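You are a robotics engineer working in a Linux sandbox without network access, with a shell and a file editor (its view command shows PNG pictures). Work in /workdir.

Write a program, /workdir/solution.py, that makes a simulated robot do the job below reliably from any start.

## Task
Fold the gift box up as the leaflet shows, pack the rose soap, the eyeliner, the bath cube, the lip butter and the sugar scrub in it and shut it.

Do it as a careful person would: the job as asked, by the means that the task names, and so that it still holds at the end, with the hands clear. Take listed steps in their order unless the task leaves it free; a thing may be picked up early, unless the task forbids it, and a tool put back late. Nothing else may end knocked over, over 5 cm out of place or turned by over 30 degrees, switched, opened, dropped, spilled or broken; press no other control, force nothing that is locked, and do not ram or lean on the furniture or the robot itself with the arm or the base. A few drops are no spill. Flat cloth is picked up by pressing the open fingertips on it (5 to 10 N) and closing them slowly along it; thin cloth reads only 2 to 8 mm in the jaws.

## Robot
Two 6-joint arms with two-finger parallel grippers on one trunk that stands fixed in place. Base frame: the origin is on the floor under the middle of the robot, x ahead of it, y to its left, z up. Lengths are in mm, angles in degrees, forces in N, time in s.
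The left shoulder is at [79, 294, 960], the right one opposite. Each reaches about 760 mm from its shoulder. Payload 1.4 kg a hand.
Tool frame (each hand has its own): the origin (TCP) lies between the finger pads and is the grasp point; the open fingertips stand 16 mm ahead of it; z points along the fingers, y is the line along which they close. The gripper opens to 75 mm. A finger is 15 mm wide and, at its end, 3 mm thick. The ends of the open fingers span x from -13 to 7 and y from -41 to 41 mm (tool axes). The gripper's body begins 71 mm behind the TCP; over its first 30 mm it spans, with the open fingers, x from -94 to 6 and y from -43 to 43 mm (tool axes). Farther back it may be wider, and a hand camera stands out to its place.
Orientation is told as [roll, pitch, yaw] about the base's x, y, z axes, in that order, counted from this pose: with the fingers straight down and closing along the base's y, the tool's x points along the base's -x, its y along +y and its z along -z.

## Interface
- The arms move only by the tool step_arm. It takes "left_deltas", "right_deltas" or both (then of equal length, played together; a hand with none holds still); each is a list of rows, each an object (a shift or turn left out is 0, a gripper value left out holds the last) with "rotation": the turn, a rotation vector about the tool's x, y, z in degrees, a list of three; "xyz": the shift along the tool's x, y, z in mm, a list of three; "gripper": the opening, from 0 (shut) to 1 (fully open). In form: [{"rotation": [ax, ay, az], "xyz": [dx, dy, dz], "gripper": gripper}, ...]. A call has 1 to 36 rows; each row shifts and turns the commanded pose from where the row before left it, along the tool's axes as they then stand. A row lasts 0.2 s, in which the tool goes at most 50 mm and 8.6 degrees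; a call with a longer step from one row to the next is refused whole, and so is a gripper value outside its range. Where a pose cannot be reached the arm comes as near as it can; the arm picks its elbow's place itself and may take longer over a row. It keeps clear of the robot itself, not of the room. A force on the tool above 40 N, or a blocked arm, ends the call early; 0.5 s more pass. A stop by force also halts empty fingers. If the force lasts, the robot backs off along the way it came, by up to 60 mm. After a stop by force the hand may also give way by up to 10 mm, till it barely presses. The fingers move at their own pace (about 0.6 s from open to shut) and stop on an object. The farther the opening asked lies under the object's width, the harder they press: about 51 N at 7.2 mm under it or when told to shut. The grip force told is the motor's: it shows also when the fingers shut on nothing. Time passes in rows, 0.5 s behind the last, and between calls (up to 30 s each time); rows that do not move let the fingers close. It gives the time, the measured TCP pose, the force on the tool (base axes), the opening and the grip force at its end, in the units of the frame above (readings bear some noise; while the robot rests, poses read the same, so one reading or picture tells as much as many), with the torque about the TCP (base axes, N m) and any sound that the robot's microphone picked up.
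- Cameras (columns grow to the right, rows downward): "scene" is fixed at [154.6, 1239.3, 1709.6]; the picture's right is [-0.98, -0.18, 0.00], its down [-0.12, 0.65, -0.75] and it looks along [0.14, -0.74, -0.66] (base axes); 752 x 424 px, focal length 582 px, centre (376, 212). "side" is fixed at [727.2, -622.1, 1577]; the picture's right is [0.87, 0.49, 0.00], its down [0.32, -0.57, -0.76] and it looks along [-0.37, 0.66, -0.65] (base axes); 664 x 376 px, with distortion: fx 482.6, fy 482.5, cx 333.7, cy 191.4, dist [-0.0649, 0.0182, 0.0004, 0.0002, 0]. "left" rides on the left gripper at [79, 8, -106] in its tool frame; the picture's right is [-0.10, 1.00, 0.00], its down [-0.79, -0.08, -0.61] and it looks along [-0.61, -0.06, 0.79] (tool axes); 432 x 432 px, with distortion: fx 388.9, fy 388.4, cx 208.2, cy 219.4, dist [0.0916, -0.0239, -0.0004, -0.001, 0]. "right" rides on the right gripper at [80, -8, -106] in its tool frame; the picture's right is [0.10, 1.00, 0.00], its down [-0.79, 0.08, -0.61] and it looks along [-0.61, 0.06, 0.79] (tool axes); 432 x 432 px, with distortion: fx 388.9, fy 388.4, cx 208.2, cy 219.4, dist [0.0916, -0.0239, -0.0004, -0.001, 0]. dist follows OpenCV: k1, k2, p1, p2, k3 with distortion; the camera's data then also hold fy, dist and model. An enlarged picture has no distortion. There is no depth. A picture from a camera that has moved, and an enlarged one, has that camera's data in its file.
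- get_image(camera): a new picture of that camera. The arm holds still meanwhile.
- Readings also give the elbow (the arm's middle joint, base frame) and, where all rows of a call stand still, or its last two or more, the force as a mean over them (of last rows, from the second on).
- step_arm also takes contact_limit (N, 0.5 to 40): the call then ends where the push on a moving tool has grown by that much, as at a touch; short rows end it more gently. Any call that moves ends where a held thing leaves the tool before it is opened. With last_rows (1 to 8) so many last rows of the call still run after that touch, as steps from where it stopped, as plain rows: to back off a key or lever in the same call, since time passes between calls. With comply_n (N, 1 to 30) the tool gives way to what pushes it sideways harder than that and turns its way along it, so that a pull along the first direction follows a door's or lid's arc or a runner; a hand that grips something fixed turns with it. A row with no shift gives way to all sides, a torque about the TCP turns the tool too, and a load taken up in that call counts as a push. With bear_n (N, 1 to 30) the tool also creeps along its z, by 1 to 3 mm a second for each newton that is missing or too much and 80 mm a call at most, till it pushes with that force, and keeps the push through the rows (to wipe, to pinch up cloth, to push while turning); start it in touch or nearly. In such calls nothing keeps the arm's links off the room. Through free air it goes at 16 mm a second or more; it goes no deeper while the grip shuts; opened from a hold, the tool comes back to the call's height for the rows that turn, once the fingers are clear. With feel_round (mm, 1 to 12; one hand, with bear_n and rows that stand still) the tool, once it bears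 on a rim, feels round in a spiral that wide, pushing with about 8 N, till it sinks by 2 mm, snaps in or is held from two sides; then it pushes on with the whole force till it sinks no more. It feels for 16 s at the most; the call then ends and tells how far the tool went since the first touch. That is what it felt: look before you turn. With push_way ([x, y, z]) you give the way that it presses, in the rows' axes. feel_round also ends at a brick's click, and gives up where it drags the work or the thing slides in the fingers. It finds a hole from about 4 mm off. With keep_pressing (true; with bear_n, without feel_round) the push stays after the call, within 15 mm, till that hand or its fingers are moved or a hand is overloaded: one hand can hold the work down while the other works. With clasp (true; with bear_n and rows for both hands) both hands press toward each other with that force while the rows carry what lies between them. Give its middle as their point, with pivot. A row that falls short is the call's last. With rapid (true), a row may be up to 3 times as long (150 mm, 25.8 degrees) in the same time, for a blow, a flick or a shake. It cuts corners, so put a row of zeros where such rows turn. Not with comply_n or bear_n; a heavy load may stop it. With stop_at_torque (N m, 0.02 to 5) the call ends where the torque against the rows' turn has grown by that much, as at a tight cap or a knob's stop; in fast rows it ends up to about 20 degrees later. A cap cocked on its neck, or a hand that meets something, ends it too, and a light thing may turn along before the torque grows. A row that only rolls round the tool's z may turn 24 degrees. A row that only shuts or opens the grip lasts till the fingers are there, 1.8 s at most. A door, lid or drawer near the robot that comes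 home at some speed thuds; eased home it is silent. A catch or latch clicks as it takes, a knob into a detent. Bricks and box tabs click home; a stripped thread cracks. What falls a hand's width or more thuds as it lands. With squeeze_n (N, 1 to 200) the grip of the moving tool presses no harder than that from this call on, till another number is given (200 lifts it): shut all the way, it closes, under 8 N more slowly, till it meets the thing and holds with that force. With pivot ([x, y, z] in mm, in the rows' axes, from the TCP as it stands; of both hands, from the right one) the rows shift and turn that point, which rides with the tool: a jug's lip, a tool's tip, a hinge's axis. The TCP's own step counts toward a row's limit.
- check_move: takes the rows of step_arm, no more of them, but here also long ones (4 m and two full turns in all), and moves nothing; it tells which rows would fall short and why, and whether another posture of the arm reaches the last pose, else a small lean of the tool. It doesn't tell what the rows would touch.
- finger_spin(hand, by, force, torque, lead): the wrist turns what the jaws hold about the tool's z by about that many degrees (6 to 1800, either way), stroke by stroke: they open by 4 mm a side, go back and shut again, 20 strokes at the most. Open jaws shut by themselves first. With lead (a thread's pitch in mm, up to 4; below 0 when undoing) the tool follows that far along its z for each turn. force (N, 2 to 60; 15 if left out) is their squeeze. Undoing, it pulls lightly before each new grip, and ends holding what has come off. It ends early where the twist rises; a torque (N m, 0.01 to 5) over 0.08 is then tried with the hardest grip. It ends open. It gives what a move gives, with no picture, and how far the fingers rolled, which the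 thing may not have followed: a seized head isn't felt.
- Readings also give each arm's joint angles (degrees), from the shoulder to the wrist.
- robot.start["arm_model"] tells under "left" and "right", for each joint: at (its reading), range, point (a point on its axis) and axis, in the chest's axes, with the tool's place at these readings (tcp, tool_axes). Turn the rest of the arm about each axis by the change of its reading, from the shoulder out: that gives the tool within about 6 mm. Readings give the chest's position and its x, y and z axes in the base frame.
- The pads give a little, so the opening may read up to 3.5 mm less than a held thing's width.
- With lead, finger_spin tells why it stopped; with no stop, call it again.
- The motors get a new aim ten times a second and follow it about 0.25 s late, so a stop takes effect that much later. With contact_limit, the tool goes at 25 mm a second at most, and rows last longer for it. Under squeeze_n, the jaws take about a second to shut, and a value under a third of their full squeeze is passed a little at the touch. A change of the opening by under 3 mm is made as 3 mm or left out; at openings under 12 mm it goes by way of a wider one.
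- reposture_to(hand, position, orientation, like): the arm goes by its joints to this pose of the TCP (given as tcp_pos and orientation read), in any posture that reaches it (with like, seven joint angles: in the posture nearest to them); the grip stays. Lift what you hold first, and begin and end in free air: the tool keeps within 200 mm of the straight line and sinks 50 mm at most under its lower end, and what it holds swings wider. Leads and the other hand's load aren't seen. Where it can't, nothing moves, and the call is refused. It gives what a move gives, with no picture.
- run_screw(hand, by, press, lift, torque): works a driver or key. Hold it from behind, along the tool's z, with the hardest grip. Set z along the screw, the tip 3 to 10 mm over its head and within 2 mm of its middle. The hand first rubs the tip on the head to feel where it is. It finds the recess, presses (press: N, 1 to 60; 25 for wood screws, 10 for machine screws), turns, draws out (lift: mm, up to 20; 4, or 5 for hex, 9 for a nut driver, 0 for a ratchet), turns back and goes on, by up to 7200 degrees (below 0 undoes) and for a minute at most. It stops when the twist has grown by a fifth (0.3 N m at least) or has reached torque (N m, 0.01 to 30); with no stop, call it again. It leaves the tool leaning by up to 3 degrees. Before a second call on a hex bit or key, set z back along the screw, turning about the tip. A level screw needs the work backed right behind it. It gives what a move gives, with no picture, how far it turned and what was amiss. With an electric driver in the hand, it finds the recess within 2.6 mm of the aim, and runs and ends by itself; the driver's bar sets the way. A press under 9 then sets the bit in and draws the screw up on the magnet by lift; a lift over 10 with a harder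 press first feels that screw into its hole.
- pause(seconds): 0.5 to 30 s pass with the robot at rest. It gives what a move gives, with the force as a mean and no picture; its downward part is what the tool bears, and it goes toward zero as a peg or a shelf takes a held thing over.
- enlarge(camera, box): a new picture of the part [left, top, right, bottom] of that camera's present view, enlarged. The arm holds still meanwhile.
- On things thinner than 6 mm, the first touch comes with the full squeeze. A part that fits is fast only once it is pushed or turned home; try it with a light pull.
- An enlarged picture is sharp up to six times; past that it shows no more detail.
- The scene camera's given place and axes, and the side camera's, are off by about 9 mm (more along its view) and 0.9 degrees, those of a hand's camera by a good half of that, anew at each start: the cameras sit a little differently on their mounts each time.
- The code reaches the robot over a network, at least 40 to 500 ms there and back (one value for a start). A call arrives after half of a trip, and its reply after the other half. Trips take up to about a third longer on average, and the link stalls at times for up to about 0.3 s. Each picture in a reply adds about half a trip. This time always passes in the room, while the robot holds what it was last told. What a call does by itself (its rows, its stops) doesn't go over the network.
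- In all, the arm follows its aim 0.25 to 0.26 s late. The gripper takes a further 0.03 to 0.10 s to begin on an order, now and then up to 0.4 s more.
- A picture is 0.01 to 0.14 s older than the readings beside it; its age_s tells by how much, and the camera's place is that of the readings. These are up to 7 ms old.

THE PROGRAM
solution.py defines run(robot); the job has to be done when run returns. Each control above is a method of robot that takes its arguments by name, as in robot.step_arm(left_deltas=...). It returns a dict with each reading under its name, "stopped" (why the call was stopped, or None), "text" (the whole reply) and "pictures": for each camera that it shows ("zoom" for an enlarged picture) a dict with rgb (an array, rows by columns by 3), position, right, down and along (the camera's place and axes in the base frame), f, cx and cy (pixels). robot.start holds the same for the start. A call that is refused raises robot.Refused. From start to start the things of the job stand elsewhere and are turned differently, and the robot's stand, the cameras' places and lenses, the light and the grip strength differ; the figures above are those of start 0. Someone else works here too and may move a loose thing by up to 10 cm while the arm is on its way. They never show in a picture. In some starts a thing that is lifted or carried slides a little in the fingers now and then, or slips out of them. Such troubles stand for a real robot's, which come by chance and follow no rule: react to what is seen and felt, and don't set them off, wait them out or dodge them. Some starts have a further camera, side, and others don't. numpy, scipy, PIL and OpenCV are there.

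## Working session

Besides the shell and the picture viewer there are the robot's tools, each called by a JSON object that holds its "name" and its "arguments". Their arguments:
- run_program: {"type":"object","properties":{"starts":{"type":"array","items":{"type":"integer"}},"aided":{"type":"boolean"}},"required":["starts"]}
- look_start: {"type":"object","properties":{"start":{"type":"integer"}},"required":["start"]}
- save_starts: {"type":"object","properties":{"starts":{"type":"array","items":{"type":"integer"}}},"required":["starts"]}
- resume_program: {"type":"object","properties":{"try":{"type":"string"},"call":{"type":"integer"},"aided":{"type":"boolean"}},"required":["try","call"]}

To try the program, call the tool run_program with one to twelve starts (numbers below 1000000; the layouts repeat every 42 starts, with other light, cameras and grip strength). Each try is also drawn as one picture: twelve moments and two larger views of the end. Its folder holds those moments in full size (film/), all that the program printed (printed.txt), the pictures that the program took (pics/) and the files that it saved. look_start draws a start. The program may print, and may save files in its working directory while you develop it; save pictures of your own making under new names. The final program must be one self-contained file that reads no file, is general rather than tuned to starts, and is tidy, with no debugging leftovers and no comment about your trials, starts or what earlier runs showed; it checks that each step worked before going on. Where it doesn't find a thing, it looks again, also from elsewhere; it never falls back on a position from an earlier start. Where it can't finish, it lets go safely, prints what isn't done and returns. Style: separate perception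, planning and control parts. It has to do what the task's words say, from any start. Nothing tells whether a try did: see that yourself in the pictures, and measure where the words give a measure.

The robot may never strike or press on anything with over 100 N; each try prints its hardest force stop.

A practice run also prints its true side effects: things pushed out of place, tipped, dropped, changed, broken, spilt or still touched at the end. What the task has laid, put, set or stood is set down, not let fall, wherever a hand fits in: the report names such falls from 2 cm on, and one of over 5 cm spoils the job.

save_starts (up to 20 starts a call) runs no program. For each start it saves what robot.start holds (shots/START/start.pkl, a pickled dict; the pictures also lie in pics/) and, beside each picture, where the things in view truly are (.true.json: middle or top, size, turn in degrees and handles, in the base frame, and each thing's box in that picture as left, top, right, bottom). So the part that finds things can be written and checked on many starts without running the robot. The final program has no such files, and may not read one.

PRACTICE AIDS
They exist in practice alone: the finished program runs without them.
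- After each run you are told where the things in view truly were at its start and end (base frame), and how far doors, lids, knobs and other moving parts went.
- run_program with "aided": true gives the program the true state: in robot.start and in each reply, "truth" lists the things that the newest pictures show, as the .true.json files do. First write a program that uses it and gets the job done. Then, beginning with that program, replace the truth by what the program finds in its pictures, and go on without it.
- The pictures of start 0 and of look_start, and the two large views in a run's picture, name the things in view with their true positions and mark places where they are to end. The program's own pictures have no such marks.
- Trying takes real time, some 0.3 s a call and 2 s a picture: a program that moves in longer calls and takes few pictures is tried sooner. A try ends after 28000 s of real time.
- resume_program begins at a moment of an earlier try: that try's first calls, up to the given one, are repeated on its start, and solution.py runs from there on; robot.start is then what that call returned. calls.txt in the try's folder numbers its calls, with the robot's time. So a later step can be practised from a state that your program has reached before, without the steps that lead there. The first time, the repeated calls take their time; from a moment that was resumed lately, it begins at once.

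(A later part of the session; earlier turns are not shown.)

```bash
cd /workdir; cat src/d_views.py src/e_belief.py
```

```text
# ======================================================================================
# Perception: pictures
# ======================================================================================

FINGER_CORNERS = np.array([[9, -2, 3], [9, 5, 3], [-9, -2, 3], [-9, 5, 3], [9, 29, -62], [-58, -2, -54], [-96, -2, -78],
                           [-96, 24, -78], [9, -2, -80], [9, 30, -80]], float)
FINGERTIP = np.array([7.0, 1.5, 0.0])


def between(values, low, high, soft):
    """1 well inside a range, 0 well outside it."""
    return np.clip(np.minimum(values - low, high - values) / soft + 0.5, 0, 1)


class View:
    """A picture with what the robot's joints and jaws read when it was taken."""

    def __init__(self, name, picture, postures, openings):
        self.name, self.told, self.postures, self.openings = name, Camera.of(picture), postures, openings
        if name in SIGN:
            hand = hand_pose(name, postures[name])
            self.mount = Pose((self.told.position - hand.point) @ hand.axes, hand.axes.T @ self.told.axes)
        self.rgb = cv2.GaussianBlur(picture["rgb"].astype(np.float32), (0, 0), 0.8)
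        self.tone = np.ascontiguousarray(self.rgb[..., 2])
        red, green, blue = np.moveaxis(np.log(cv2.blur(self.rgb, (3, 3)) + 8), -1, 0)
        glare = np.clip((blue - np.log(215)) / np.log(255 / 215), 0, 1) * (red > np.log(245))
        self.card = (between(red + blue - 2 * green, 0.33 - 0.2 * glare, 0.85, 0.1) * between(red - blue, -0.25, 0.45, 0.1)
                     * between(red + blue, 2 * np.log(85), np.inf, 0.5)).astype(np.float32)
        self.free = np.ones_like(self.tone)

    def camera(self, errors):
        """The camera as it truly stands, and the twist (turn, shift) by which each error moves it.

        A camera has six errors of its mount: shift and turn. A hand's camera has its arm's errors before these.
        """
        camera, twists = self.told, []
        if self.name in SIGN:
            model, posture = ArmModel(self.name, errors), self.postures[self.name]
            pose = model.pose(posture)
            camera, twists = camera.placed(pose.at(self.mount.point), pose.axes @ self.mount.axes), model.twists(posture)
        camera = camera.nudged(errors[-6:])
        twists += [[0, 0, 0, *axis] for axis in camera.axes.T]
        twists += [np.radians([*axis, *cross(camera.position, axis)]) for axis in camera.axes.T]
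        return camera, np.array(twists)

    def moved(self, posture):
        """The view that this hand's camera would have in another posture, for planning."""
        view = copy.copy(self)
        view.postures = {**self.postures, self.name: posture}
        return view

    def mask_robot(self, camera, models):
        """Mark the pixels that the robot may cover."""
        self.free[:] = 1
        for side, model in models.items():
            if side == self.name:
                pose = model.pose(self.postures[side])
                for jaw in (-1, 1):
                    corners = (FINGER_CORNERS + Y * self.openings[side] / 2) * [1, jaw, 1] @ pose.axes.T + pose.point
                    outline = cv2.convexHull(camera.project(corners).astype(np.int32))
                    cv2.fillConvexPoly(self.free, outline, 0)
                    cv2.polylines(self.free, [outline], True, 0, 8)
                self.free[-int(0.2 * camera.size[1]):] = 0
                continue
            centres = model.spheres(self.postures[side], self.openings[side])
            for pixel, depth, radius in zip(camera.project(centres), camera.depth(centres), RADII):
                if depth > 40:
                    cv2.circle(self.free, pixel.astype(int), int((radius + 10) * camera.focal[0] / depth), 0, -1)

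    def usable(self, camera, pixels):
        return camera.shows(pixels) & (sample_image(self.free, pixels) > 0.99)

    def contrast(self, pixels, normals, shifts):
        """How well the picture steps from card to dark along the normals, at each shift: 0 to 1."""
        places = pixels[:, None] + shifts[..., None] * normals[:, None]
        bright, dark = (sample_image(self.tone, places + s * normals[:, None]) for s in (-1.2, 1.2))
        card = sample_image(self.card, places - 3.5 * normals[:, None])
        return (bright - dark) / (bright + 20) * np.clip(2 * card, 0, 1)

    def fingertip(self, pixel):
        """The end of a finger that stands dark against the card near a pixel, or None."""
        left, top = np.maximum(np.round(pixel).astype(int) - 28, 0)
        tone, card = (image[top:top + 56, left:left + 56] for image in (self.tone, self.card))
        if card[:4].min() < 0.3 or card[:40, [0, -1]].mean() < 0.9:
            return None
        level = (np.median(tone[:4]) + tone.min()) / 2
        count, labels = cv2.connectedComponents((tone < level).astype(np.uint8))
        rows, columns = np.nonzero(labels)
        if count != 2 or not 6 < rows.min() < 44:
            return None
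        end = rows < rows.min() + 4
        return np.array([left + columns[end].mean(), top + rows.min() - 0.5])


def rim_points(corners, inset, count=14):
    """Pairs of points just inside and just outside a convex outline."""
    inside, outside = [], []
    for a, b in zip(corners, np.roll(corners, -1, 0)):
        along, inward = unit(b - a), corners.mean(0) - a
        inward = unit(inward - along * (inward @ along))
        points = a + np.outer((np.arange(count) + 0.5) / count, b - a)
        inside.append(points + inset * inward)
        outside.append(points - inset * inward)
    return np.vstack(inside), np.vstack(outside)


def outline_scores(view, camera, image, inside, outside, places, cap=1.0):
    """For each place of a rigid thing, how much higher the image is inside its outline than outside: -1 to 1."""
    a, b = (camera.project(put(points, places)) for points in (inside, outside))
    step = np.clip((sample_image(image, a) - sample_image(image, b)) / cap, -1, 1)
    return (step * view.usable(camera, a) * view.usable(camera, b)).mean(1)


def _edge_samples():
    """Rows of panel, point, outward direction and whether the edge is cut, every 5 mm along all edges."""
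    rows = []

    def add(name, line, outward_of, cut):
        for a, b in zip(map(flat, line), map(flat, line[1:])):
            outward = unit(cross(b - a, UP))
            outward *= np.sign(outward @ outward_of(a))
            count = max(1, round(np.linalg.norm(b - a) / 5))
            rows.extend((INDEX[name], a + (b - a) * (i + 0.5) / count, outward, cut) for i in range(count))

    for name, panel in PANELS.items():
        middle = flat(np.mean(panel.outline, 0))
        for line in panel.cut:
            add(name, line, lambda point: point - middle, True)
        if panel.parent:
            add(name, panel.outline[:2], lambda point: -flat(panel.outward), False)
            add(panel.parent, panel.outline[:2], lambda point: flat(panel.outward), False)
    for slot in SLOTS:
        add("base", slot + slot[:1], lambda point: flat(np.mean(slot, 0)) - point, True)
    return [np.array(column) for column in zip(*rows)]


EDGE_PANEL, EDGE_POINT, EDGE_OUTWARD, EDGE_CUT = _edge_samples()
BELOW = np.eye(len(NAMES), dtype=bool)  # BELOW[a, b]: panel b moves with the crease of panel a
for _name in NAMES[1:]:
    BELOW[:, INDEX[_name]] |= BELOW[:, INDEX[PANELS[_name].parent]]


@dataclass
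class Edges:
    """Places where a camera should see a step from card to dark: against the room, or at a cut face."""
    panel: np.ndarray
    points: np.ndarray
    darkward: np.ndarray
    outline: np.ndarray
    cut: np.ndarray

    @classmethod
    def of(cls, box, eye, panels=slice(None)):
        chosen = np.isin(EDGE_PANEL, np.arange(len(NAMES))[panels])
        panel, cut = EDGE_PANEL[chosen], EDGE_CUT[chosen]
        middle = box.carry(panel, EDGE_POINT[chosen])
        outward = np.einsum("nij,nj->ni", box.rotations[panel], EDGE_OUTWARD[chosen])
        sight = unit(eye - middle)
        face = box.rotations[panel, :, 2]
        face = face * np.sign((face * sight).sum(1, keepdims=True))
        facing, cut_seen = (face * sight).sum(1), (outward * sight).sum(1)
        away = unit(outward * facing[:, None] - face * cut_seen[:, None] + 1e-9)
        near, far = middle + face * CARD / 2, middle - face * CARD / 2
        shown = box.crossings(eye, near - 0.5 * away, 1.0).min(0) > -4
        beyond = box.crossings(eye, np.where(cut_seen[:, None] > 0, far, near) + away * (3 - 1.7 * cut[:, None])).min(0)
        backed = np.isfinite(box.crossings(eye, near - 3 * away).min(0))
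        slot = cut & (panel == INDEX["base"])
        strip = cut & (cut_seen > 0.35)
        first = shown & backed & (strip | slot | np.isinf(beyond))
        second = shown & strip & ~slot & np.isfinite(beyond) & (beyond > 0)
        parts = ((panel, panel), (near, far), (away, -away), (np.isinf(beyond), ~strip), (cut, cut))
        return cls(*[np.concatenate([a[first], b[second]]) for a, b in parts])

    def seen(self, view, camera):
        """The edges that lie in the picture, with their pixels and normals there."""
        pixels = camera.project(self.points)
        keep = view.usable(camera, pixels) & (camera.depth(self.points) > 40)
        edges = Edges(*[values[keep] for values in vars(self).values()])
        slopes = np.stack([camera.project(edges.points + axis) - pixels[keep] for axis in np.eye(3)], -1)
        normals = unit(np.einsum("nij,nj->ni", slopes, edges.darkward) + 1e-9)
        return edges, pixels[keep], normals, np.einsum("ni,nij->nj", normals, slopes)


def box_twists(box):
    """The twist by which each of the box's values moves the panels below it."""
    twists = [[0, 0, 0, *X], [0, 0, 0, *Y], np.radians([*UP, *cross(box.centre, UP)])]
    for name in NAMES[1:]:
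        panel = PANELS[name]
        axis = box.rotations[INDEX[name]] @ cross(flat(panel.outward), UP)
        twists.append(np.radians([*axis, *cross(box.on(name, *panel.hinge), axis)]))
    return np.array(twists)


def twist_slopes(points, gradients, twists):
    """Change of measurements with given gradients when their points are moved by each twist."""
    return np.hstack([np.cross(points, gradients), gradients]) @ twists.T


# ======================================================================================
# Perception: one estimate of the box and of the errors of arms and cameras
# ======================================================================================

MOUNT_SPREAD, MOUNT_PLAY = [2.5, 3.5, 5.5, 0.4, 0.4, 0.4], [0.15, 0.15, 0.15, 0.02, 0.02, 0.02]
ARM_SPREAD = [7.0, 5.0, 2.5, 0.45, 0.7, 0.6, 0.8, 0.8, 2.6, 1.3, 2.8] + MOUNT_SPREAD
ARM_PLAY = np.array([0.1, 0.1, 0.1, 0.01, 0.01, 0.1, 0.04, 0.04, 0.1, 0.1, 0.06] + MOUNT_PLAY)
FIXED_SPREAD = [6.0, 6.0, 10.0, 0.7, 0.7, 0.7]
FIXED_PLAY = np.array([0.3, 0.3, 0.5, 0.02, 0.02, 0.02])
BOX_VALUES = 2 + len(NAMES)
_ENDS = np.cumsum([0, BOX_VALUES] + 2 * [len(ARM_SPREAD)] + 2 * [len(FIXED_SPREAD)])
BLOCKS = {name: slice(*_ENDS[i:i + 2]) for i, name in enumerate(("box", "left", "right", "scene", "side"))}
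EDGE_STEP = 0.13


class Belief:
    """Mean and covariance, refined with each picture by fitting the box's edges."""

    def __init__(self):
        spread = [200, 200, 40] + [0.2] * (BOX_VALUES - 3) + 2 * ARM_SPREAD + 2 * FIXED_SPREAD
        self.mean, self.covariance = np.zeros(len(spread)), np.diag(np.square(spread))

    @property
    def box(self):
        return Box(self.mean[:BOX_VALUES])

    def spread(self, name):
        return np.sqrt(self.covariance[Box.slot(name), Box.slot(name)])

    def model(self, side):
        return ArmModel(side, self.mean[BLOCKS[side]])

    def camera(self, view):
        return view.camera(self.mean[BLOCKS[view.name]])[0]

    def mask(self, view):
        view.mask_robot(self.camera(view), {side: self.model(side) for side in SIGN})

    def loosen(self, slots, spreads):
        self.covariance[slots, slots] += np.square(spreads)

    def expect_place(self, place, shift, yaw):
        self.mean[:3] = place
        self.loosen([0, 1, 2], [shift, shift, yaw])

    def expect_angle(self, name, angle, spread):
        slot = Box.slot(name)
        self.mean[slot] = angle
        self.covariance[slot], self.covariance[:, slot] = 0, 0
        self.loosen(slot, spread)

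    def find_blank(self, view):
        """Search the whole table for the flat blank; tells how well it was found."""
        self.mask(view)
        camera = self.camera(view)
        rim = Edges.of(Box.blank(0, 0, 0), UP * 1e5)
        points, outward = rim.points[rim.outline][::4], rim.darkward[rim.outline][::4]
        place, score = np.array([430.0, 200, 0]), 0
        for inset, reach, step in ((22, (240, 360, 180), (30, 30, 9)), (8, (32, 32, 9), (8, 8, 3))):
            places = grid(place, reach, step)
            scores = outline_scores(view, camera, view.card, points - inset * outward, points + inset * outward, places)
            place, score = places[scores.argmax()], scores.max()
        self.mean[:3] = place
        return score

    def update(self, view, reach=0.0):
        """Fit a picture; gives the share of the expected edges that it shows. A poor fit changes nothing.

        The box is first searched for, as far as the doubt about it goes and `reach` beyond.
        """
        self.mask(view)
        block, play = BLOCKS[view.name], ARM_PLAY if view.name in SIGN else FIXED_PLAY
        size = len(self.mean)
        prior = np.concatenate([self.mean, 0 * play])
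        weights = np.diag(np.concatenate([np.zeros(size), play**-2]))
        weights[:size, :size] = np.linalg.inv(self.covariance)
        state = prior.copy()
        state[:3] = self._search_place(view, reach)
        share = 0.0
        for radius in (12, 8, 5, None, 5, 3.5, 3, 3):
            camera, twists = view.camera(state[block] + state[size:])
            if radius is None:
                state[:BOX_VALUES] = self._search_angles(view, camera, Box(state[:BOX_VALUES])).values
                continue
            box = Box(state[:BOX_VALUES])
            panels = self._known_panels() if share == 0 else slice(None)
            edges, pixels, normals, gradients = Edges.of(box, camera.position, panels).seen(view, camera)
            if len(pixels) < 15:
                return 0.0
            offsets, found = self._nearest_steps(view, pixels, normals, radius)
            slopes = np.zeros((len(offsets), len(state)))
            slopes[:, :BOX_VALUES] = twist_slopes(edges.points, gradients, box_twists(box))
            slopes[:, 3:BOX_VALUES] *= BELOW[1:, edges.panel].T
            slopes[:, block] = slopes[:, size:] = -twist_slopes(edges.points, gradients, twists)
            noise = np.hypot(max(radius / 5, 0.6), np.linalg.norm(gradients, axis=1) * np.where(edges.cut, 0.25, 0.8))
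            tips = self._fingertip_terms(view, camera, twists, state)
            step = np.zeros_like(state)
            for _ in range(5):
                misfit = (offsets - slopes @ step) / noise
                trust = found / (1 + (misfit / 1.5)**2)**2 / noise**2 / 5
                information = weights + slopes.T @ (slopes * trust[:, None]) + tips[0]
                step = np.linalg.solve(information, slopes.T @ (trust * offsets) + tips[1] + weights @ (prior - state))
            state += step
            if radius <= 5:
                share = np.mean(found & (np.abs(misfit) < 2.5)) + 1e-6
        if share > 0.45:
            self.mean, self.covariance = state[:size], np.linalg.inv(information)[:size, :size]
        return share

    def promise(self, view):
        """How much a view would tell: the gain in information, and the number of edge samples on each panel."""
        block, box = BLOCKS[view.name], self.box
        camera, twists = view.camera(self.mean[block])
        edges, _, _, gradients = Edges.of(box, camera.position).seen(view, camera)
        moving = twist_slopes(edges.points, gradients, box_twists(box))
        moving[:, 3:] *= BELOW[1:, edges.panel].T
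        slopes = np.hstack([moving, -twist_slopes(edges.points, gradients, twists)]) / 2
        slots = np.r_[BLOCKS["box"], block]
        play = np.diag(np.r_[np.zeros(BOX_VALUES), ARM_PLAY if view.name in SIGN else FIXED_PLAY]**2)
        gain = np.linalg.slogdet(np.eye(len(slots)) + slopes.T @ slopes @ (self.covariance[np.ix_(slots, slots)] + play))[1]
        gain -= np.linalg.slogdet(np.eye(len(slots)) + slopes.T @ slopes @ play)[1]
        return gain / 2, np.bincount(edges.panel, minlength=len(NAMES))

    def _known_panels(self):
        doubtful = np.array([False] + [self.spread(name) > 6 for name in NAMES[1:]])
        return ~BELOW[doubtful].any(0)

    @staticmethod
    def _nearest_steps(view, pixels, normals, radius):
        shifts = np.arange(-radius - 1, radius + 1.1, 0.5)
        contrast = view.contrast(pixels, normals, shifts[None])
        best = np.clip((contrast * np.exp(-0.5 * (shifts / radius)**2)).argmax(1), 1, len(shifts) - 2)
        before, peak, after = (contrast[np.arange(len(best)), best + k] for k in (-1, 0, 1))
        fine = np.clip(0.5 * (before - after) / np.minimum(before - 2 * peak + after, -1e-6), -1, 1)
        return shifts[best] + 0.5 * fine + 0.2, peak > EDGE_STEP

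    def _fingertip_terms(self, view, camera, twists, state):
        """What the fingertips in a hand's own picture tell about its camera's mount."""
        information, pull = np.zeros((len(state), len(state))), np.zeros(len(state))
        if view.name in SIGN and view.openings[view.name] > JAWS - 3:
            block = BLOCKS[view.name]
            pose = ArmModel(view.name, state[block] + state[len(self.mean):]).pose(view.postures[view.name])
            for jaw in (-1, 1):
                tip = pose.at((FINGERTIP + Y * view.openings[view.name] / 2) * [1, jaw, 1])
                pixel = camera.project(tip)
                found = view.fingertip(pixel)
                if found is not None:
                    slopes = np.zeros((2, len(state)))
                    gradients = (camera.project(tip + np.eye(3)) - pixel).T
                    slopes[:, block.stop - 6:block.stop] = -twist_slopes(tip, gradients, twists[-6:])
                    trust = 0.2 / (1 + np.sum((found - pixel)**2) / 100)
                    information += trust * slopes.T @ slopes
                    pull += trust * slopes.T @ (found - pixel)
        return information, pull

    def _search_place(self, view, reach):
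        camera, twists = view.camera(self.mean[BLOCKS[view.name]])
        box = self.box
        edges, _, _, gradients = Edges.of(box, camera.position, self._known_panels()).seen(view, camera)
        if edges.outline.sum() < 15:
            return box.place
        slopes = np.zeros((len(gradients), len(self.mean)))
        slopes[:, :3] = twist_slopes(edges.points, gradients, box_twists(box)[:3])
        slopes[:, BLOCKS[view.name]] = -twist_slopes(edges.points, gradients, twists)
        doubt = np.sqrt(((slopes @ self.covariance) * slopes).sum(1)) / np.linalg.norm(gradients, axis=1)
        reach = min(reach + 2.5 * np.percentile(doubt, 80), 130)
        edges = Edges.of(box, camera.position, self._known_panels())
        chosen = np.flatnonzero(edges.outline)[::2]
        points, darkward = box.local(edges.points[chosen]) + UP * TABLE_Z, edges.darkward[chosen] @ box.axes
        place = box.place
        while reach > 3:
            step = max(reach / 6, 2)
            places = grid(place, (reach, reach, min(reach / 3.5, 25)), (step, step, step / 2.5))
            inset = 0.5 * step + 1.5
            scores = outline_scores(view, camera, view.card, points - inset * darkward, points + inset * darkward, places)
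            place = places[(scores * (1 - 0.1 * np.linalg.norm((places - place)[:, :2], axis=1) / reach)).argmax()]
            reach = 1.5 * step if step > 2 else 0
        return place

    def _search_angles(self, view, camera, box):
        return box


def find_leaflet(view, camera):
    """Place of the leaflet's lower edge, and how well it was found."""
    image = np.log(view.rgb.min(2) + 20)
    place, score = np.array([700.0, 200, 0]), 0
    for inset, reach, step in ((25, (225, 400, 45), (25, 25, 7.5)), (10, (32, 32, 9), (8, 8, 3)), (5, (9, 9, 3), (3, 3, 1))):
        places = grid(place, reach, step)
        scores = outline_scores(view, camera, image, *rim_points(LEAFLET, inset), places, 0.35)
        place, score = places[scores.argmax()], scores.max()
    return place, score
```

```bash
cd /workdir; cat src/g_paths.py src/h_folds.py src/i_pairs.py
```

```text
# ======================================================================================
# Planning: free space
# ======================================================================================

NO_FORCE = np.zeros(3)
JOINT_COST = np.array([1.0, 1.0, 0.9, 0.6, 0.5, 0.3])
PARKED = np.array([-65.0, -5.0, 100.0, 70.0, 90.0, 0.0])


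@dataclass(frozen=True, eq=False)
class Step:
    """A point on a hand's way: its true pose, its opening, and the force that a point of it presses with."""
    pose: Pose
    opening: float
    force: np.ndarray = field(default_factory=NO_FORCE.copy)
    contact: np.ndarray = field(default_factory=NO_FORCE.copy)

    def shifted(self, shift):
        return replace(self, pose=self.pose.shifted(shift))

    def pressing(self, force):
        return replace(self, force=force)

    def toward(self, other, share):
        return Step(self.pose.toward(other.pose, share), *[(1 - share) * getattr(self, name) + share * getattr(other, name)
                                                           for name in ("opening", "force", "contact")])

    def line(self, other, count):
        return [self.toward(other, (i + 1) / count) for i in range(count)]


def fingertip_at(point, axes, toward, force=0.0, opening=0.0):
    """The step at which the shut fingers, pushing toward a direction, touch a point."""
    contact = np.clip(30 * toward @ axes, [-7, -2.5, 0], [7, 2.5, 0])
    return Step(Pose.placing(contact, point, axes), opening, force * toward, contact)


def between_arms(centres, others):
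    """Distance of spheres' centres to the spheres of the other arm, beyond a margin."""
    return (spatial.distance.cdist(centres.reshape(-1, 3), others) - RADII).min(1).reshape(centres.shape[:-1]) - 22


@dataclass(frozen=True, eq=False)
class World:
    """What the arms have to keep clear of."""
    box: Box
    leaflet: np.ndarray
    gifts: list
    models: dict
    postures: dict
    openings: dict
    doubts: dict

    def with_arm(self, side, posture, opening):
        return replace(self, postures={**self.postures, side: posture}, openings={**self.openings, side: opening})

    def without(self, gift):
        return replace(self, gifts=[other for other in self.gifts if other is not gift])

    def clearance(self, side, postures, opening, work=None, load=0.0):
        """The least room around an arm in each posture, beyond the margins.

        `work` names the panels that a working hand may touch; its fingers may touch the table, too.
        `load` is how far a held thing stands out of the fingers.
        """
        postures, free = np.atleast_2d(postures), work is None
        centres = self.models[side].spheres(postures, opening)
        radii = RADII + load * FINGERS + self.doubts[side]
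        panels = np.full(centres.shape[:2], 100.0)
        low = centres[..., 2] - radii < self.box.corners()[:, 2].max() + 60
        panels[low] = self.box.distances(centres[low])[~np.isin(NAMES, work or ())].min(0, initial=100)
        room = [panels - (10 if free else 2), centres[..., 2] - TABLE_Z - (10 if free else np.where(FINGERS, -np.inf, 5)),
                beyond_leaflet(centres, self.leaflet) - 20, np.where(UPPER_ARM, np.inf, beyond_trunk(centres) - 5)]
        room += [gift.distance(centres) - (10 if free else 3) for gift in self.gifts]
        if self.postures[OTHER[side]] is not None:
            other = self.models[OTHER[side]].spheres(self.postures[OTHER[side]], self.openings[OTHER[side]])
            room.append(between_arms(centres, other))
        own = np.linalg.norm(centres[:, HAND, None] - centres[:, None, UPPER_ARM], axis=-1) - RADII[HAND, None] - RADII[UPPER_ARM]
        return np.min([(np.min(room, 0) - radii).min(1), own.min((1, 2)) - 15, 2 * (joint_room(postures) - 3)], 0)

    def room(self, side, steps, work=None):
        """The least room on a hand's way; negative if it can't be gone."""
        model, openings, postures = self.models[side], [step.opening for step in steps], []
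        for step in steps:
            postures.append(model.posture(step.pose))
            if joint_room(postures[-1]) < 3:
                return 2 * (joint_room(postures[-1]) - 3)
        aims = np.array([posture + model.give(posture, step.force, step.contact) for posture, step in zip(postures, steps)])
        trunk = beyond_trunk(arm_spheres(side, aims, openings)[:, ~UPPER_ARM]) - RADII[~UPPER_ARM]
        return min(self.clearance(side, postures, openings, work).min(), trunk.min() - 10, 2 * joint_room(aims).min() - 2)

    def spheres(self, side, steps):
        model = self.models[side]
        return model.spheres(np.array([model.posture(step.pose) for step in steps]), [step.opening for step in steps])

    def effort(self, side, step):
        """How far an arm has to turn its joints to get to a step."""
        return np.abs((self.models[side].posture(step.pose) - self.postures[side]) * JOINT_COST).max()

    def stiffness(self, side, step):
        return self.models[side].stiffness(self.models[side].posture(step.pose))

    def route(self, side, goal, opening, load=0.0):
        """Postures that lead an arm to a goal through free space, or None."""
        start, random = self.postures[side], np.random.default_rng(0)
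        ends = np.array([start, goal])
        tight = np.minimum(self.clearance(side, ends, opening, load=load) - 1, 0)

        def free_part(a, b):
            way = np.linspace(a, b, int(np.abs((b - a) * JOINT_COST).max() / 2) + 2)[1:]
            allowed = np.minimum((tight + 0.5 * np.abs((way[:, None] - ends) * JOINT_COST).max(-1)).min(1), 0)
            blocked = np.flatnonzero(self.clearance(side, way, opening, load=load) < allowed)
            return (way[max(blocked[0] - 2, 0)] if blocked[0] > 1 else None, False) if len(blocked) else (b, True)

        def extend(tree, target):
            branch = min(tree, key=lambda path: np.linalg.norm((path[-1] - target) * JOINT_COST))
            end, whole = free_part(branch[-1], target)
            if end is not None:
                tree.append(branch + [end])
            return end is not None, whole

        trees = [[start]], [[goal]]
        path = [start, goal] if free_part(start, goal)[1] else None
        for attempt in range(400):
            if path:
                break
            grown, met = trees[attempt % 2], trees[1 - attempt % 2]
            target = grown[0][0] + random.normal([0, -12, -6, 8, 0, 0], 6 + attempt / 6)
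            if extend(grown, np.clip(target, JOINT_LOW + 4, JOINT_HIGH - 4))[0] and extend(met, grown[-1][-1])[1]:
                path = trees[0][-1] + trees[1][-1][-2::-1]
        while path and (skips := [i for i in range(1, len(path) - 1) if free_part(path[i - 1], path[i + 1])[1]]):
            del path[skips[0]]
        return path and path[1:]


def lookouts(world, side, targets, count=60):
    """Free postures from which a hand's camera sees one of some points."""
    random, postures = np.random.default_rng(1), []
    for _ in range(12 * count):
        axes = turn([*random.uniform(-45, 45, 2), 0]) @ hand_axes(heading(random.uniform(0, 360)))
        sight = axes @ LENS_ALONG[side]
        eye = targets[random.integers(len(targets))] - sight * random.uniform(190, 330)
        posture = world.models[side].posture(Pose.placing(LENS[side], eye, axes))
        if sight[2] < -0.55 and joint_room(posture) > 8:
            postures.append(posture)
    postures = np.reshape(postures, (-1, 6))
    return postures[world.clearance(side, postures, JAWS) > 5][:count] if len(postures) else postures


# ======================================================================================
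# Planning: folding with one hand
# ======================================================================================
# A crease keeps about two thirds of what it is bent beyond 15 degrees, so each flap is bent well past upright.

HOLD = 21.0
HOVER = 72.0


def rest_angle(peak):
    return max(0.65 * (peak - 15), 0.0)


@dataclass(frozen=True)
class Flap:
    """A flap that one hand can fold: the panel it hangs on, its creases, and spots on its crease and edge."""
    parent: str
    creases: tuple
    hinge: tuple
    edge: tuple
    spots: tuple
    peak: float

    def section(self, box, spot=0.0):
        """Point on the crease, outward direction, length and angle of the flap at a spot along it."""
        outward = flat(PANELS[self.creases[0]].outward)
        along = spot * np.abs(cross(outward, UP))[:2]
        hinge, edge = box.on(self.parent, *(self.hinge + along)), box.on(self.creases[-1], *(self.edge + along))
        outward, chord = box.axes @ outward, edge - hinge
        return hinge + UP * CARD / 2, outward, np.linalg.norm(chord), np.degrees(np.arctan2(chord[2], chord @ outward))

    def angle(self, box):
        return self.section(box)[3]


FLAPS = {"inner": Flap("front", ("top", "inner"), (0, -139.5), (0, -197.4), (0, -12, 12), 150),
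         "tuck": Flap("lid", ("tuck",), (0, 302.4), (0, 347.3), (0, -25, 25), 172)}
for _name, _sign in (("right", 1), ("left", -1)):
    FLAPS[_name + " side"] = Flap("base", (_name + " side",), (81.5 * _sign, 0), (134.6 * _sign, 0), (0, -40, 40), 140)
    FLAPS[_name + " wing"] = Flap("lid", (_name + " wing",), (76.8 * _sign, 237), (122.2 * _sign, 237), (0, -25, 25), 170)


@dataclass(frozen=True, eq=False)
class Stroke:
    """One hand bends a flap: the inner finger holds the card down, the outer one carries the flap's edge up.

    The hand tilts, as far as `top`, about the inner fingertip, which stands `inside` the crease.
    """
    side: str
    flap: Flap
    hinge: np.ndarray
    outward: np.ndarray
    length: float
    angle: float
    top: float
    lean: float
    flip: int

    def at(self, tilt, width, load=0.0):
        contact = np.array([7 * np.sign(self.lean), -self.flip * (width / 2 + 2.5), 0])
        anchor = self.hinge - self.outward * (self.inside + 2.5)
        return Step(Pose.placing(contact, anchor, hand_axes(self.outward, tilt, self.lean, self.flip)), width, -load * UP, contact)

    @property
    def hover(self):
        return self.start.shifted(UP * HOVER)

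    def press(self):
        return self.start.pressing(-7 * UP).line(self.start.pressing(-HOLD * UP), 2)

    def release(self):
        opened = self.at(self.last_tilt, JAWS)
        return (self.steps()[-1].line(opened.pressing(-7 * UP), 4) + [opened]
                + opened.line(self.at(self.last_tilt / 2, JAWS).shifted(UP * HOVER / 2), 4) + [replace(self.hover, opening=JAWS)])

    def key_steps(self):
        return [self.at(self.top, self.start.opening, HOLD), self.start.pressing(-HOLD * UP), self.at(self.top, JAWS), self.hover]


class Pry(Stroke):
    """The stroke for a flap that lies low: its edge is squeezed toward the crease and sticks to the outer pad."""
    inside, squeeze, best_top = 2.0, 14.0, 50

    @property
    def span(self):
        return self.inside + self.length * cosd(self.angle)

    @property
    def first_tilt(self):
        """The tilt at which the inner fingertip is on the card and the outer one on the table."""
        return -np.degrees(CARD / (self.span + 7))

    @property
    def last_tilt(self):
        return self.top

    @property
    def start(self):
        return self.at(self.first_tilt, self.span + 7)

    @property
    def peak(self):
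        return self.angle + self.top

    def steps(self):
        gripped = self.at(self.first_tilt, self.span, HOLD)
        seated = replace(gripped, contact=gripped.contact * [1, -1, 1])
        way = [self.start.pressing(-HOLD * UP), gripped] + (gripped.line(seated, 2) + seated.line(gripped, 2)) * (self.angle < 4)
        way += [self.at(tilt, self.span - 2, HOLD) for tilt in (0, 4, 8, 13, *np.linspace(18, self.top, int(self.top / 7)))]
        return [replace(step, opening=self.span - 18) for step in way]


class Sweep(Stroke):
    """The stroke for a flap that stands half up: the outer finger sweeps it over toward the inner one."""
    squeeze, best_top = 15.0, 45

    @property
    def inside(self):
        return min(JAWS - 7 - self.length * cosd(self.angle), self.length + 4, 52)

    @property
    def last_tilt(self):
        return self.bends()[-1][0]

    @property
    def start(self):
        return self.at(0, JAWS)

    @property
    def peak(self):
        return self.flap.peak if self.inside * sind(self.top) > 16 else min(self.flap.peak, 92 + self.top)

    def width(self, tilt, angle):
        """The jaws' width at which the outer finger holds the flap at an angle."""
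        if angle - tilt <= 90:
            return self.inside * cosd(tilt) + self.length * cosd(angle - tilt) + 1.5 * sind(angle - tilt) - 3 * sind(tilt)
        return (self.inside * sind(angle) + 1.5) / sind(angle - tilt)

    def bends(self):
        """Tilt of the hand and angle of the flap along the stroke; at first the flap's edge sticks to the pad."""
        tilts = np.linspace(0, self.top, int(self.top / 6) + 2)
        carried = tilts + np.degrees(np.arcsin(np.minimum(sind(self.angle) + self.inside * sind(tilts) / self.length, 0.8)))
        way = [(tilt, max(angle, self.angle)) for tilt, angle in zip(tilts, carried) if angle < self.peak]
        radius = 0.72 * self.length
        for angle in np.linspace(way[-1][1], self.peak, int((self.peak - way[-1][1]) / 7) + 2)[1:]:
            tilt = np.degrees(np.arctan2(radius * sind(angle), self.inside + radius * cosd(angle)))
            way.append((min(self.top, tilt) if angle > 130 else self.top, angle))
        return way

    def steps(self):
        way = [self.at(tilt, self.width(tilt, angle), HOLD) for tilt, angle in self.bends()]
        way = [replace(step, opening=max(step.opening - 8, 0)) for step in way]
        return self.start.pressing(-HOLD * UP).line(way[0], 3) + way[1:]


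def plan_stroke(world, flap, side="left"):
    """The stroke that bends a flap well, in a posture in which the arm is not too stiff to dose its push; or None."""
    best, best_score = None, -np.inf
    kind = Pry if flap.angle(world.box) < 24 else Sweep
    for lean, spot, flip in itertools.product((0, 15, -15, 30), flap.spots, (1, -1)):
        stroke = kind(side, flap, *flap.section(world.box, spot), 0, lean, flip)
        if joint_room(world.models[side].posture(stroke.start.pose)) < 3:
            continue
        cost = (0.4 * abs(lean) + 0.04 * abs(spot) + 0.04 * world.effort(side, stroke.hover)
                + (12 if kind is Pry else 6) * max(world.stiffness(side, stroke.start) - 1.8, 0))
        for top in range(kind.best_top, 20, -5):
            if top - cost + 3 <= best_score:
                break
            stroke = replace(stroke, top=top)
            room = world.room(side, stroke.key_steps(), (flap.parent, *flap.creases))
            if room > 0 and top - cost + 0.3 * min(room, 10) > best_score:
                best, best_score = stroke, top - cost + 0.3 * min(room, 10)
    return best


# ======================================================================================
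# Planning: folding with two hands
# ======================================================================================

@dataclass(frozen=True, eq=False)
class Move:
    """What one hand does: it comes from `hover` to the first of its steps; `work` names the panels it may touch."""
    side: str
    hover: Step
    steps: list
    work: tuple
    cost: float

    def key_steps(self):
        return self.steps[:-1:max(len(self.steps) // 5, 1)] + [self.steps[-1], self.hover]


def feasible(world, moves, count):
    """The cheapest moves that an arm can make if the other one is out of the way, with their cost and spheres."""
    found = []
    for move in sorted(moves, key=lambda move: move.cost):
        steps = move.key_steps()
        room = world.with_arm(OTHER[move.side], None, 0).room(move.side, steps, move.work)
        if room > 0:
            cost = move.cost + 0.05 * world.effort(move.side, move.hover) - 0.5 * min(room, 12)
            found.append((cost, move, world.spheres(move.side, steps)))
            if len(found) == count:
                break
    return found


def plan_pair(world, holds, moves):
    """The best pair of a hold for one hand and a move for the other, or None."""
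    best, best_cost = None, np.inf
    pairs = itertools.product(feasible(world, holds, 60), feasible(world, moves, 30))
    for (hold_cost, hold, holding), (move_cost, move, moving) in sorted(pairs, key=lambda pair: pair[0][0] + pair[1][0]):
        if hold_cost + move_cost - 10 >= best_cost:
            break
        room = (between_arms(moving, holding[0]) - RADII).min()
        if room > 0 and hold_cost + move_cost - 0.5 * min(room, 20) < best_cost:
            best, best_cost = (hold, move), hold_cost + move_cost - 0.5 * min(room, 20)
    return best


def holds_on(box, side, spots, force):
    """Ways to press panels that lie on the table down with the shut fingers; a spot is panel, u, v and cost."""
    holds = []
    for (name, u, v, cost), yaw, lean in itertools.product(spots, range(0, 360, 30), (0, 15, -15, 30, -30, 45)):
        step = fingertip_at(box.on(name, u, v, CARD / 2), hand_axes(heading(yaw), 0, lean), -UP, force)
        hover = step.pressing(NO_FORCE).shifted(UP * HOVER)
        holds.append(Move(side, hover, [step], (name, "front", "top"), cost + 0.3 * abs(lean)))
    return holds


def ear_pushes(box, side, ear, peak):
    """Ways to push an ear round with the shut fingers."""
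    panel = PANELS[ear]
    spot = np.sign(panel.hinge) * [81.5 + 20, 83.2 + 42]
    angles = np.linspace(box[ear] - 24, peak, int((peak - box[ear]) / 12) + 4)
    bent = [box.bent({ear: angle}) for angle in angles]
    touches = [(b.on(ear, *spot, -CARD / 2), b.rotations[INDEX[ear], :, 2], 0.016 * max(angle, 0)) for b, angle in zip(bent, angles)]
    inward = -np.sign(panel.hinge[1]) * box.axes[:, 1]
    moves = []
    for yaw, lean, tilt in itertools.product((0, 30, -30, 60, -60, 90, -90, 150, 180, -150), (0, 20, -20), (0, 15, -15)):
        axes = hand_axes(turn(UP * yaw) @ cross(inward, UP), tilt, lean)
        steps = [fingertip_at(point, axes, toward, force) for point, toward, force in touches]
        if (box.distances(finger_centres(steps[0]))[INDEX[ear]] - RADII[FINGERS]).min() > 3:
            moves.append(Move(side, steps[0].shifted(UP * 60), steps, (ear,), 0.08 * abs(yaw) + 0.4 * abs(lean) + 0.5 * abs(tilt)))
    return moves


def finger_centres(step):
    local = (SPHERE_CENTRE[FINGERS] - ZERO_HAND.point) @ ZERO_HAND.axes + np.outer(SPHERE_JAW[FINGERS], Y) * step.opening / 2
    return local @ step.pose.axes.T + step.pose.point


def front_rolls(box, side):
    """Ways to raise the front wall and roll the inner wall over the ears.

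    The shut fingers lift the flap and push the wall upright. The outer finger then stays behind the wall
    while the inner one carries the inner wall over and down, till the jaws squeeze both.
    """
    outward = -box.axes[:, 1]
    edge = box.on("inner", 0, -197.4, -CARD / 2)
    reach, height = (edge - box.at(0, -86.5)) @ outward, edge[2] - TABLE_Z
    moves = []
    for u, lean, flip, steep in itertools.product((0, -12, 12), (0, 15, -15, 30, -30), (1, -1), (60, 50)):
        def at(out, up, tilt, width, force=0.0):
            contact = np.array([0, flip * width / 2, 0])
            axes = hand_axes(outward, -tilt, lean, flip)
            return Step(Pose.placing(contact, box.at(u, -86.5 - out, up), axes), width, -force * outward, contact)

        if box["front"] < 25:
            low = max(height / 2 - 2, 4)
            keys = [at(reach + 10, low, 45, 0), at(reach - 8, low, 45, 0), at(reach - 20, 32, 48, 0, 1), at(62, 48, steep, 0, 2)]
        else:
            keys = [at(62, 34, steep, 0)]
        keys += [at(28, 44, steep, 0, 4), at(2, 42, steep, 0, 6), at(2, 40, steep, 40, 5), at(2, 40, 35, 44, 4),
                 at(2, 38, 15, 38, 3), at(2, 32, 5, 24, 2), at(2, 26, 0, 5, 2)]
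        steps = keys[:1] + [step for a, b in zip(keys, keys[1:]) for step in a.line(b, 4)]
        moves.append(Move(side, steps[0].shifted(UP * 45), steps, ("front", "top", "inner", "left front ear", "right front ear"),
                          0.2 * abs(u) + 0.4 * abs(lean) + 0.5 * (60 - steep)))
    return moves
```

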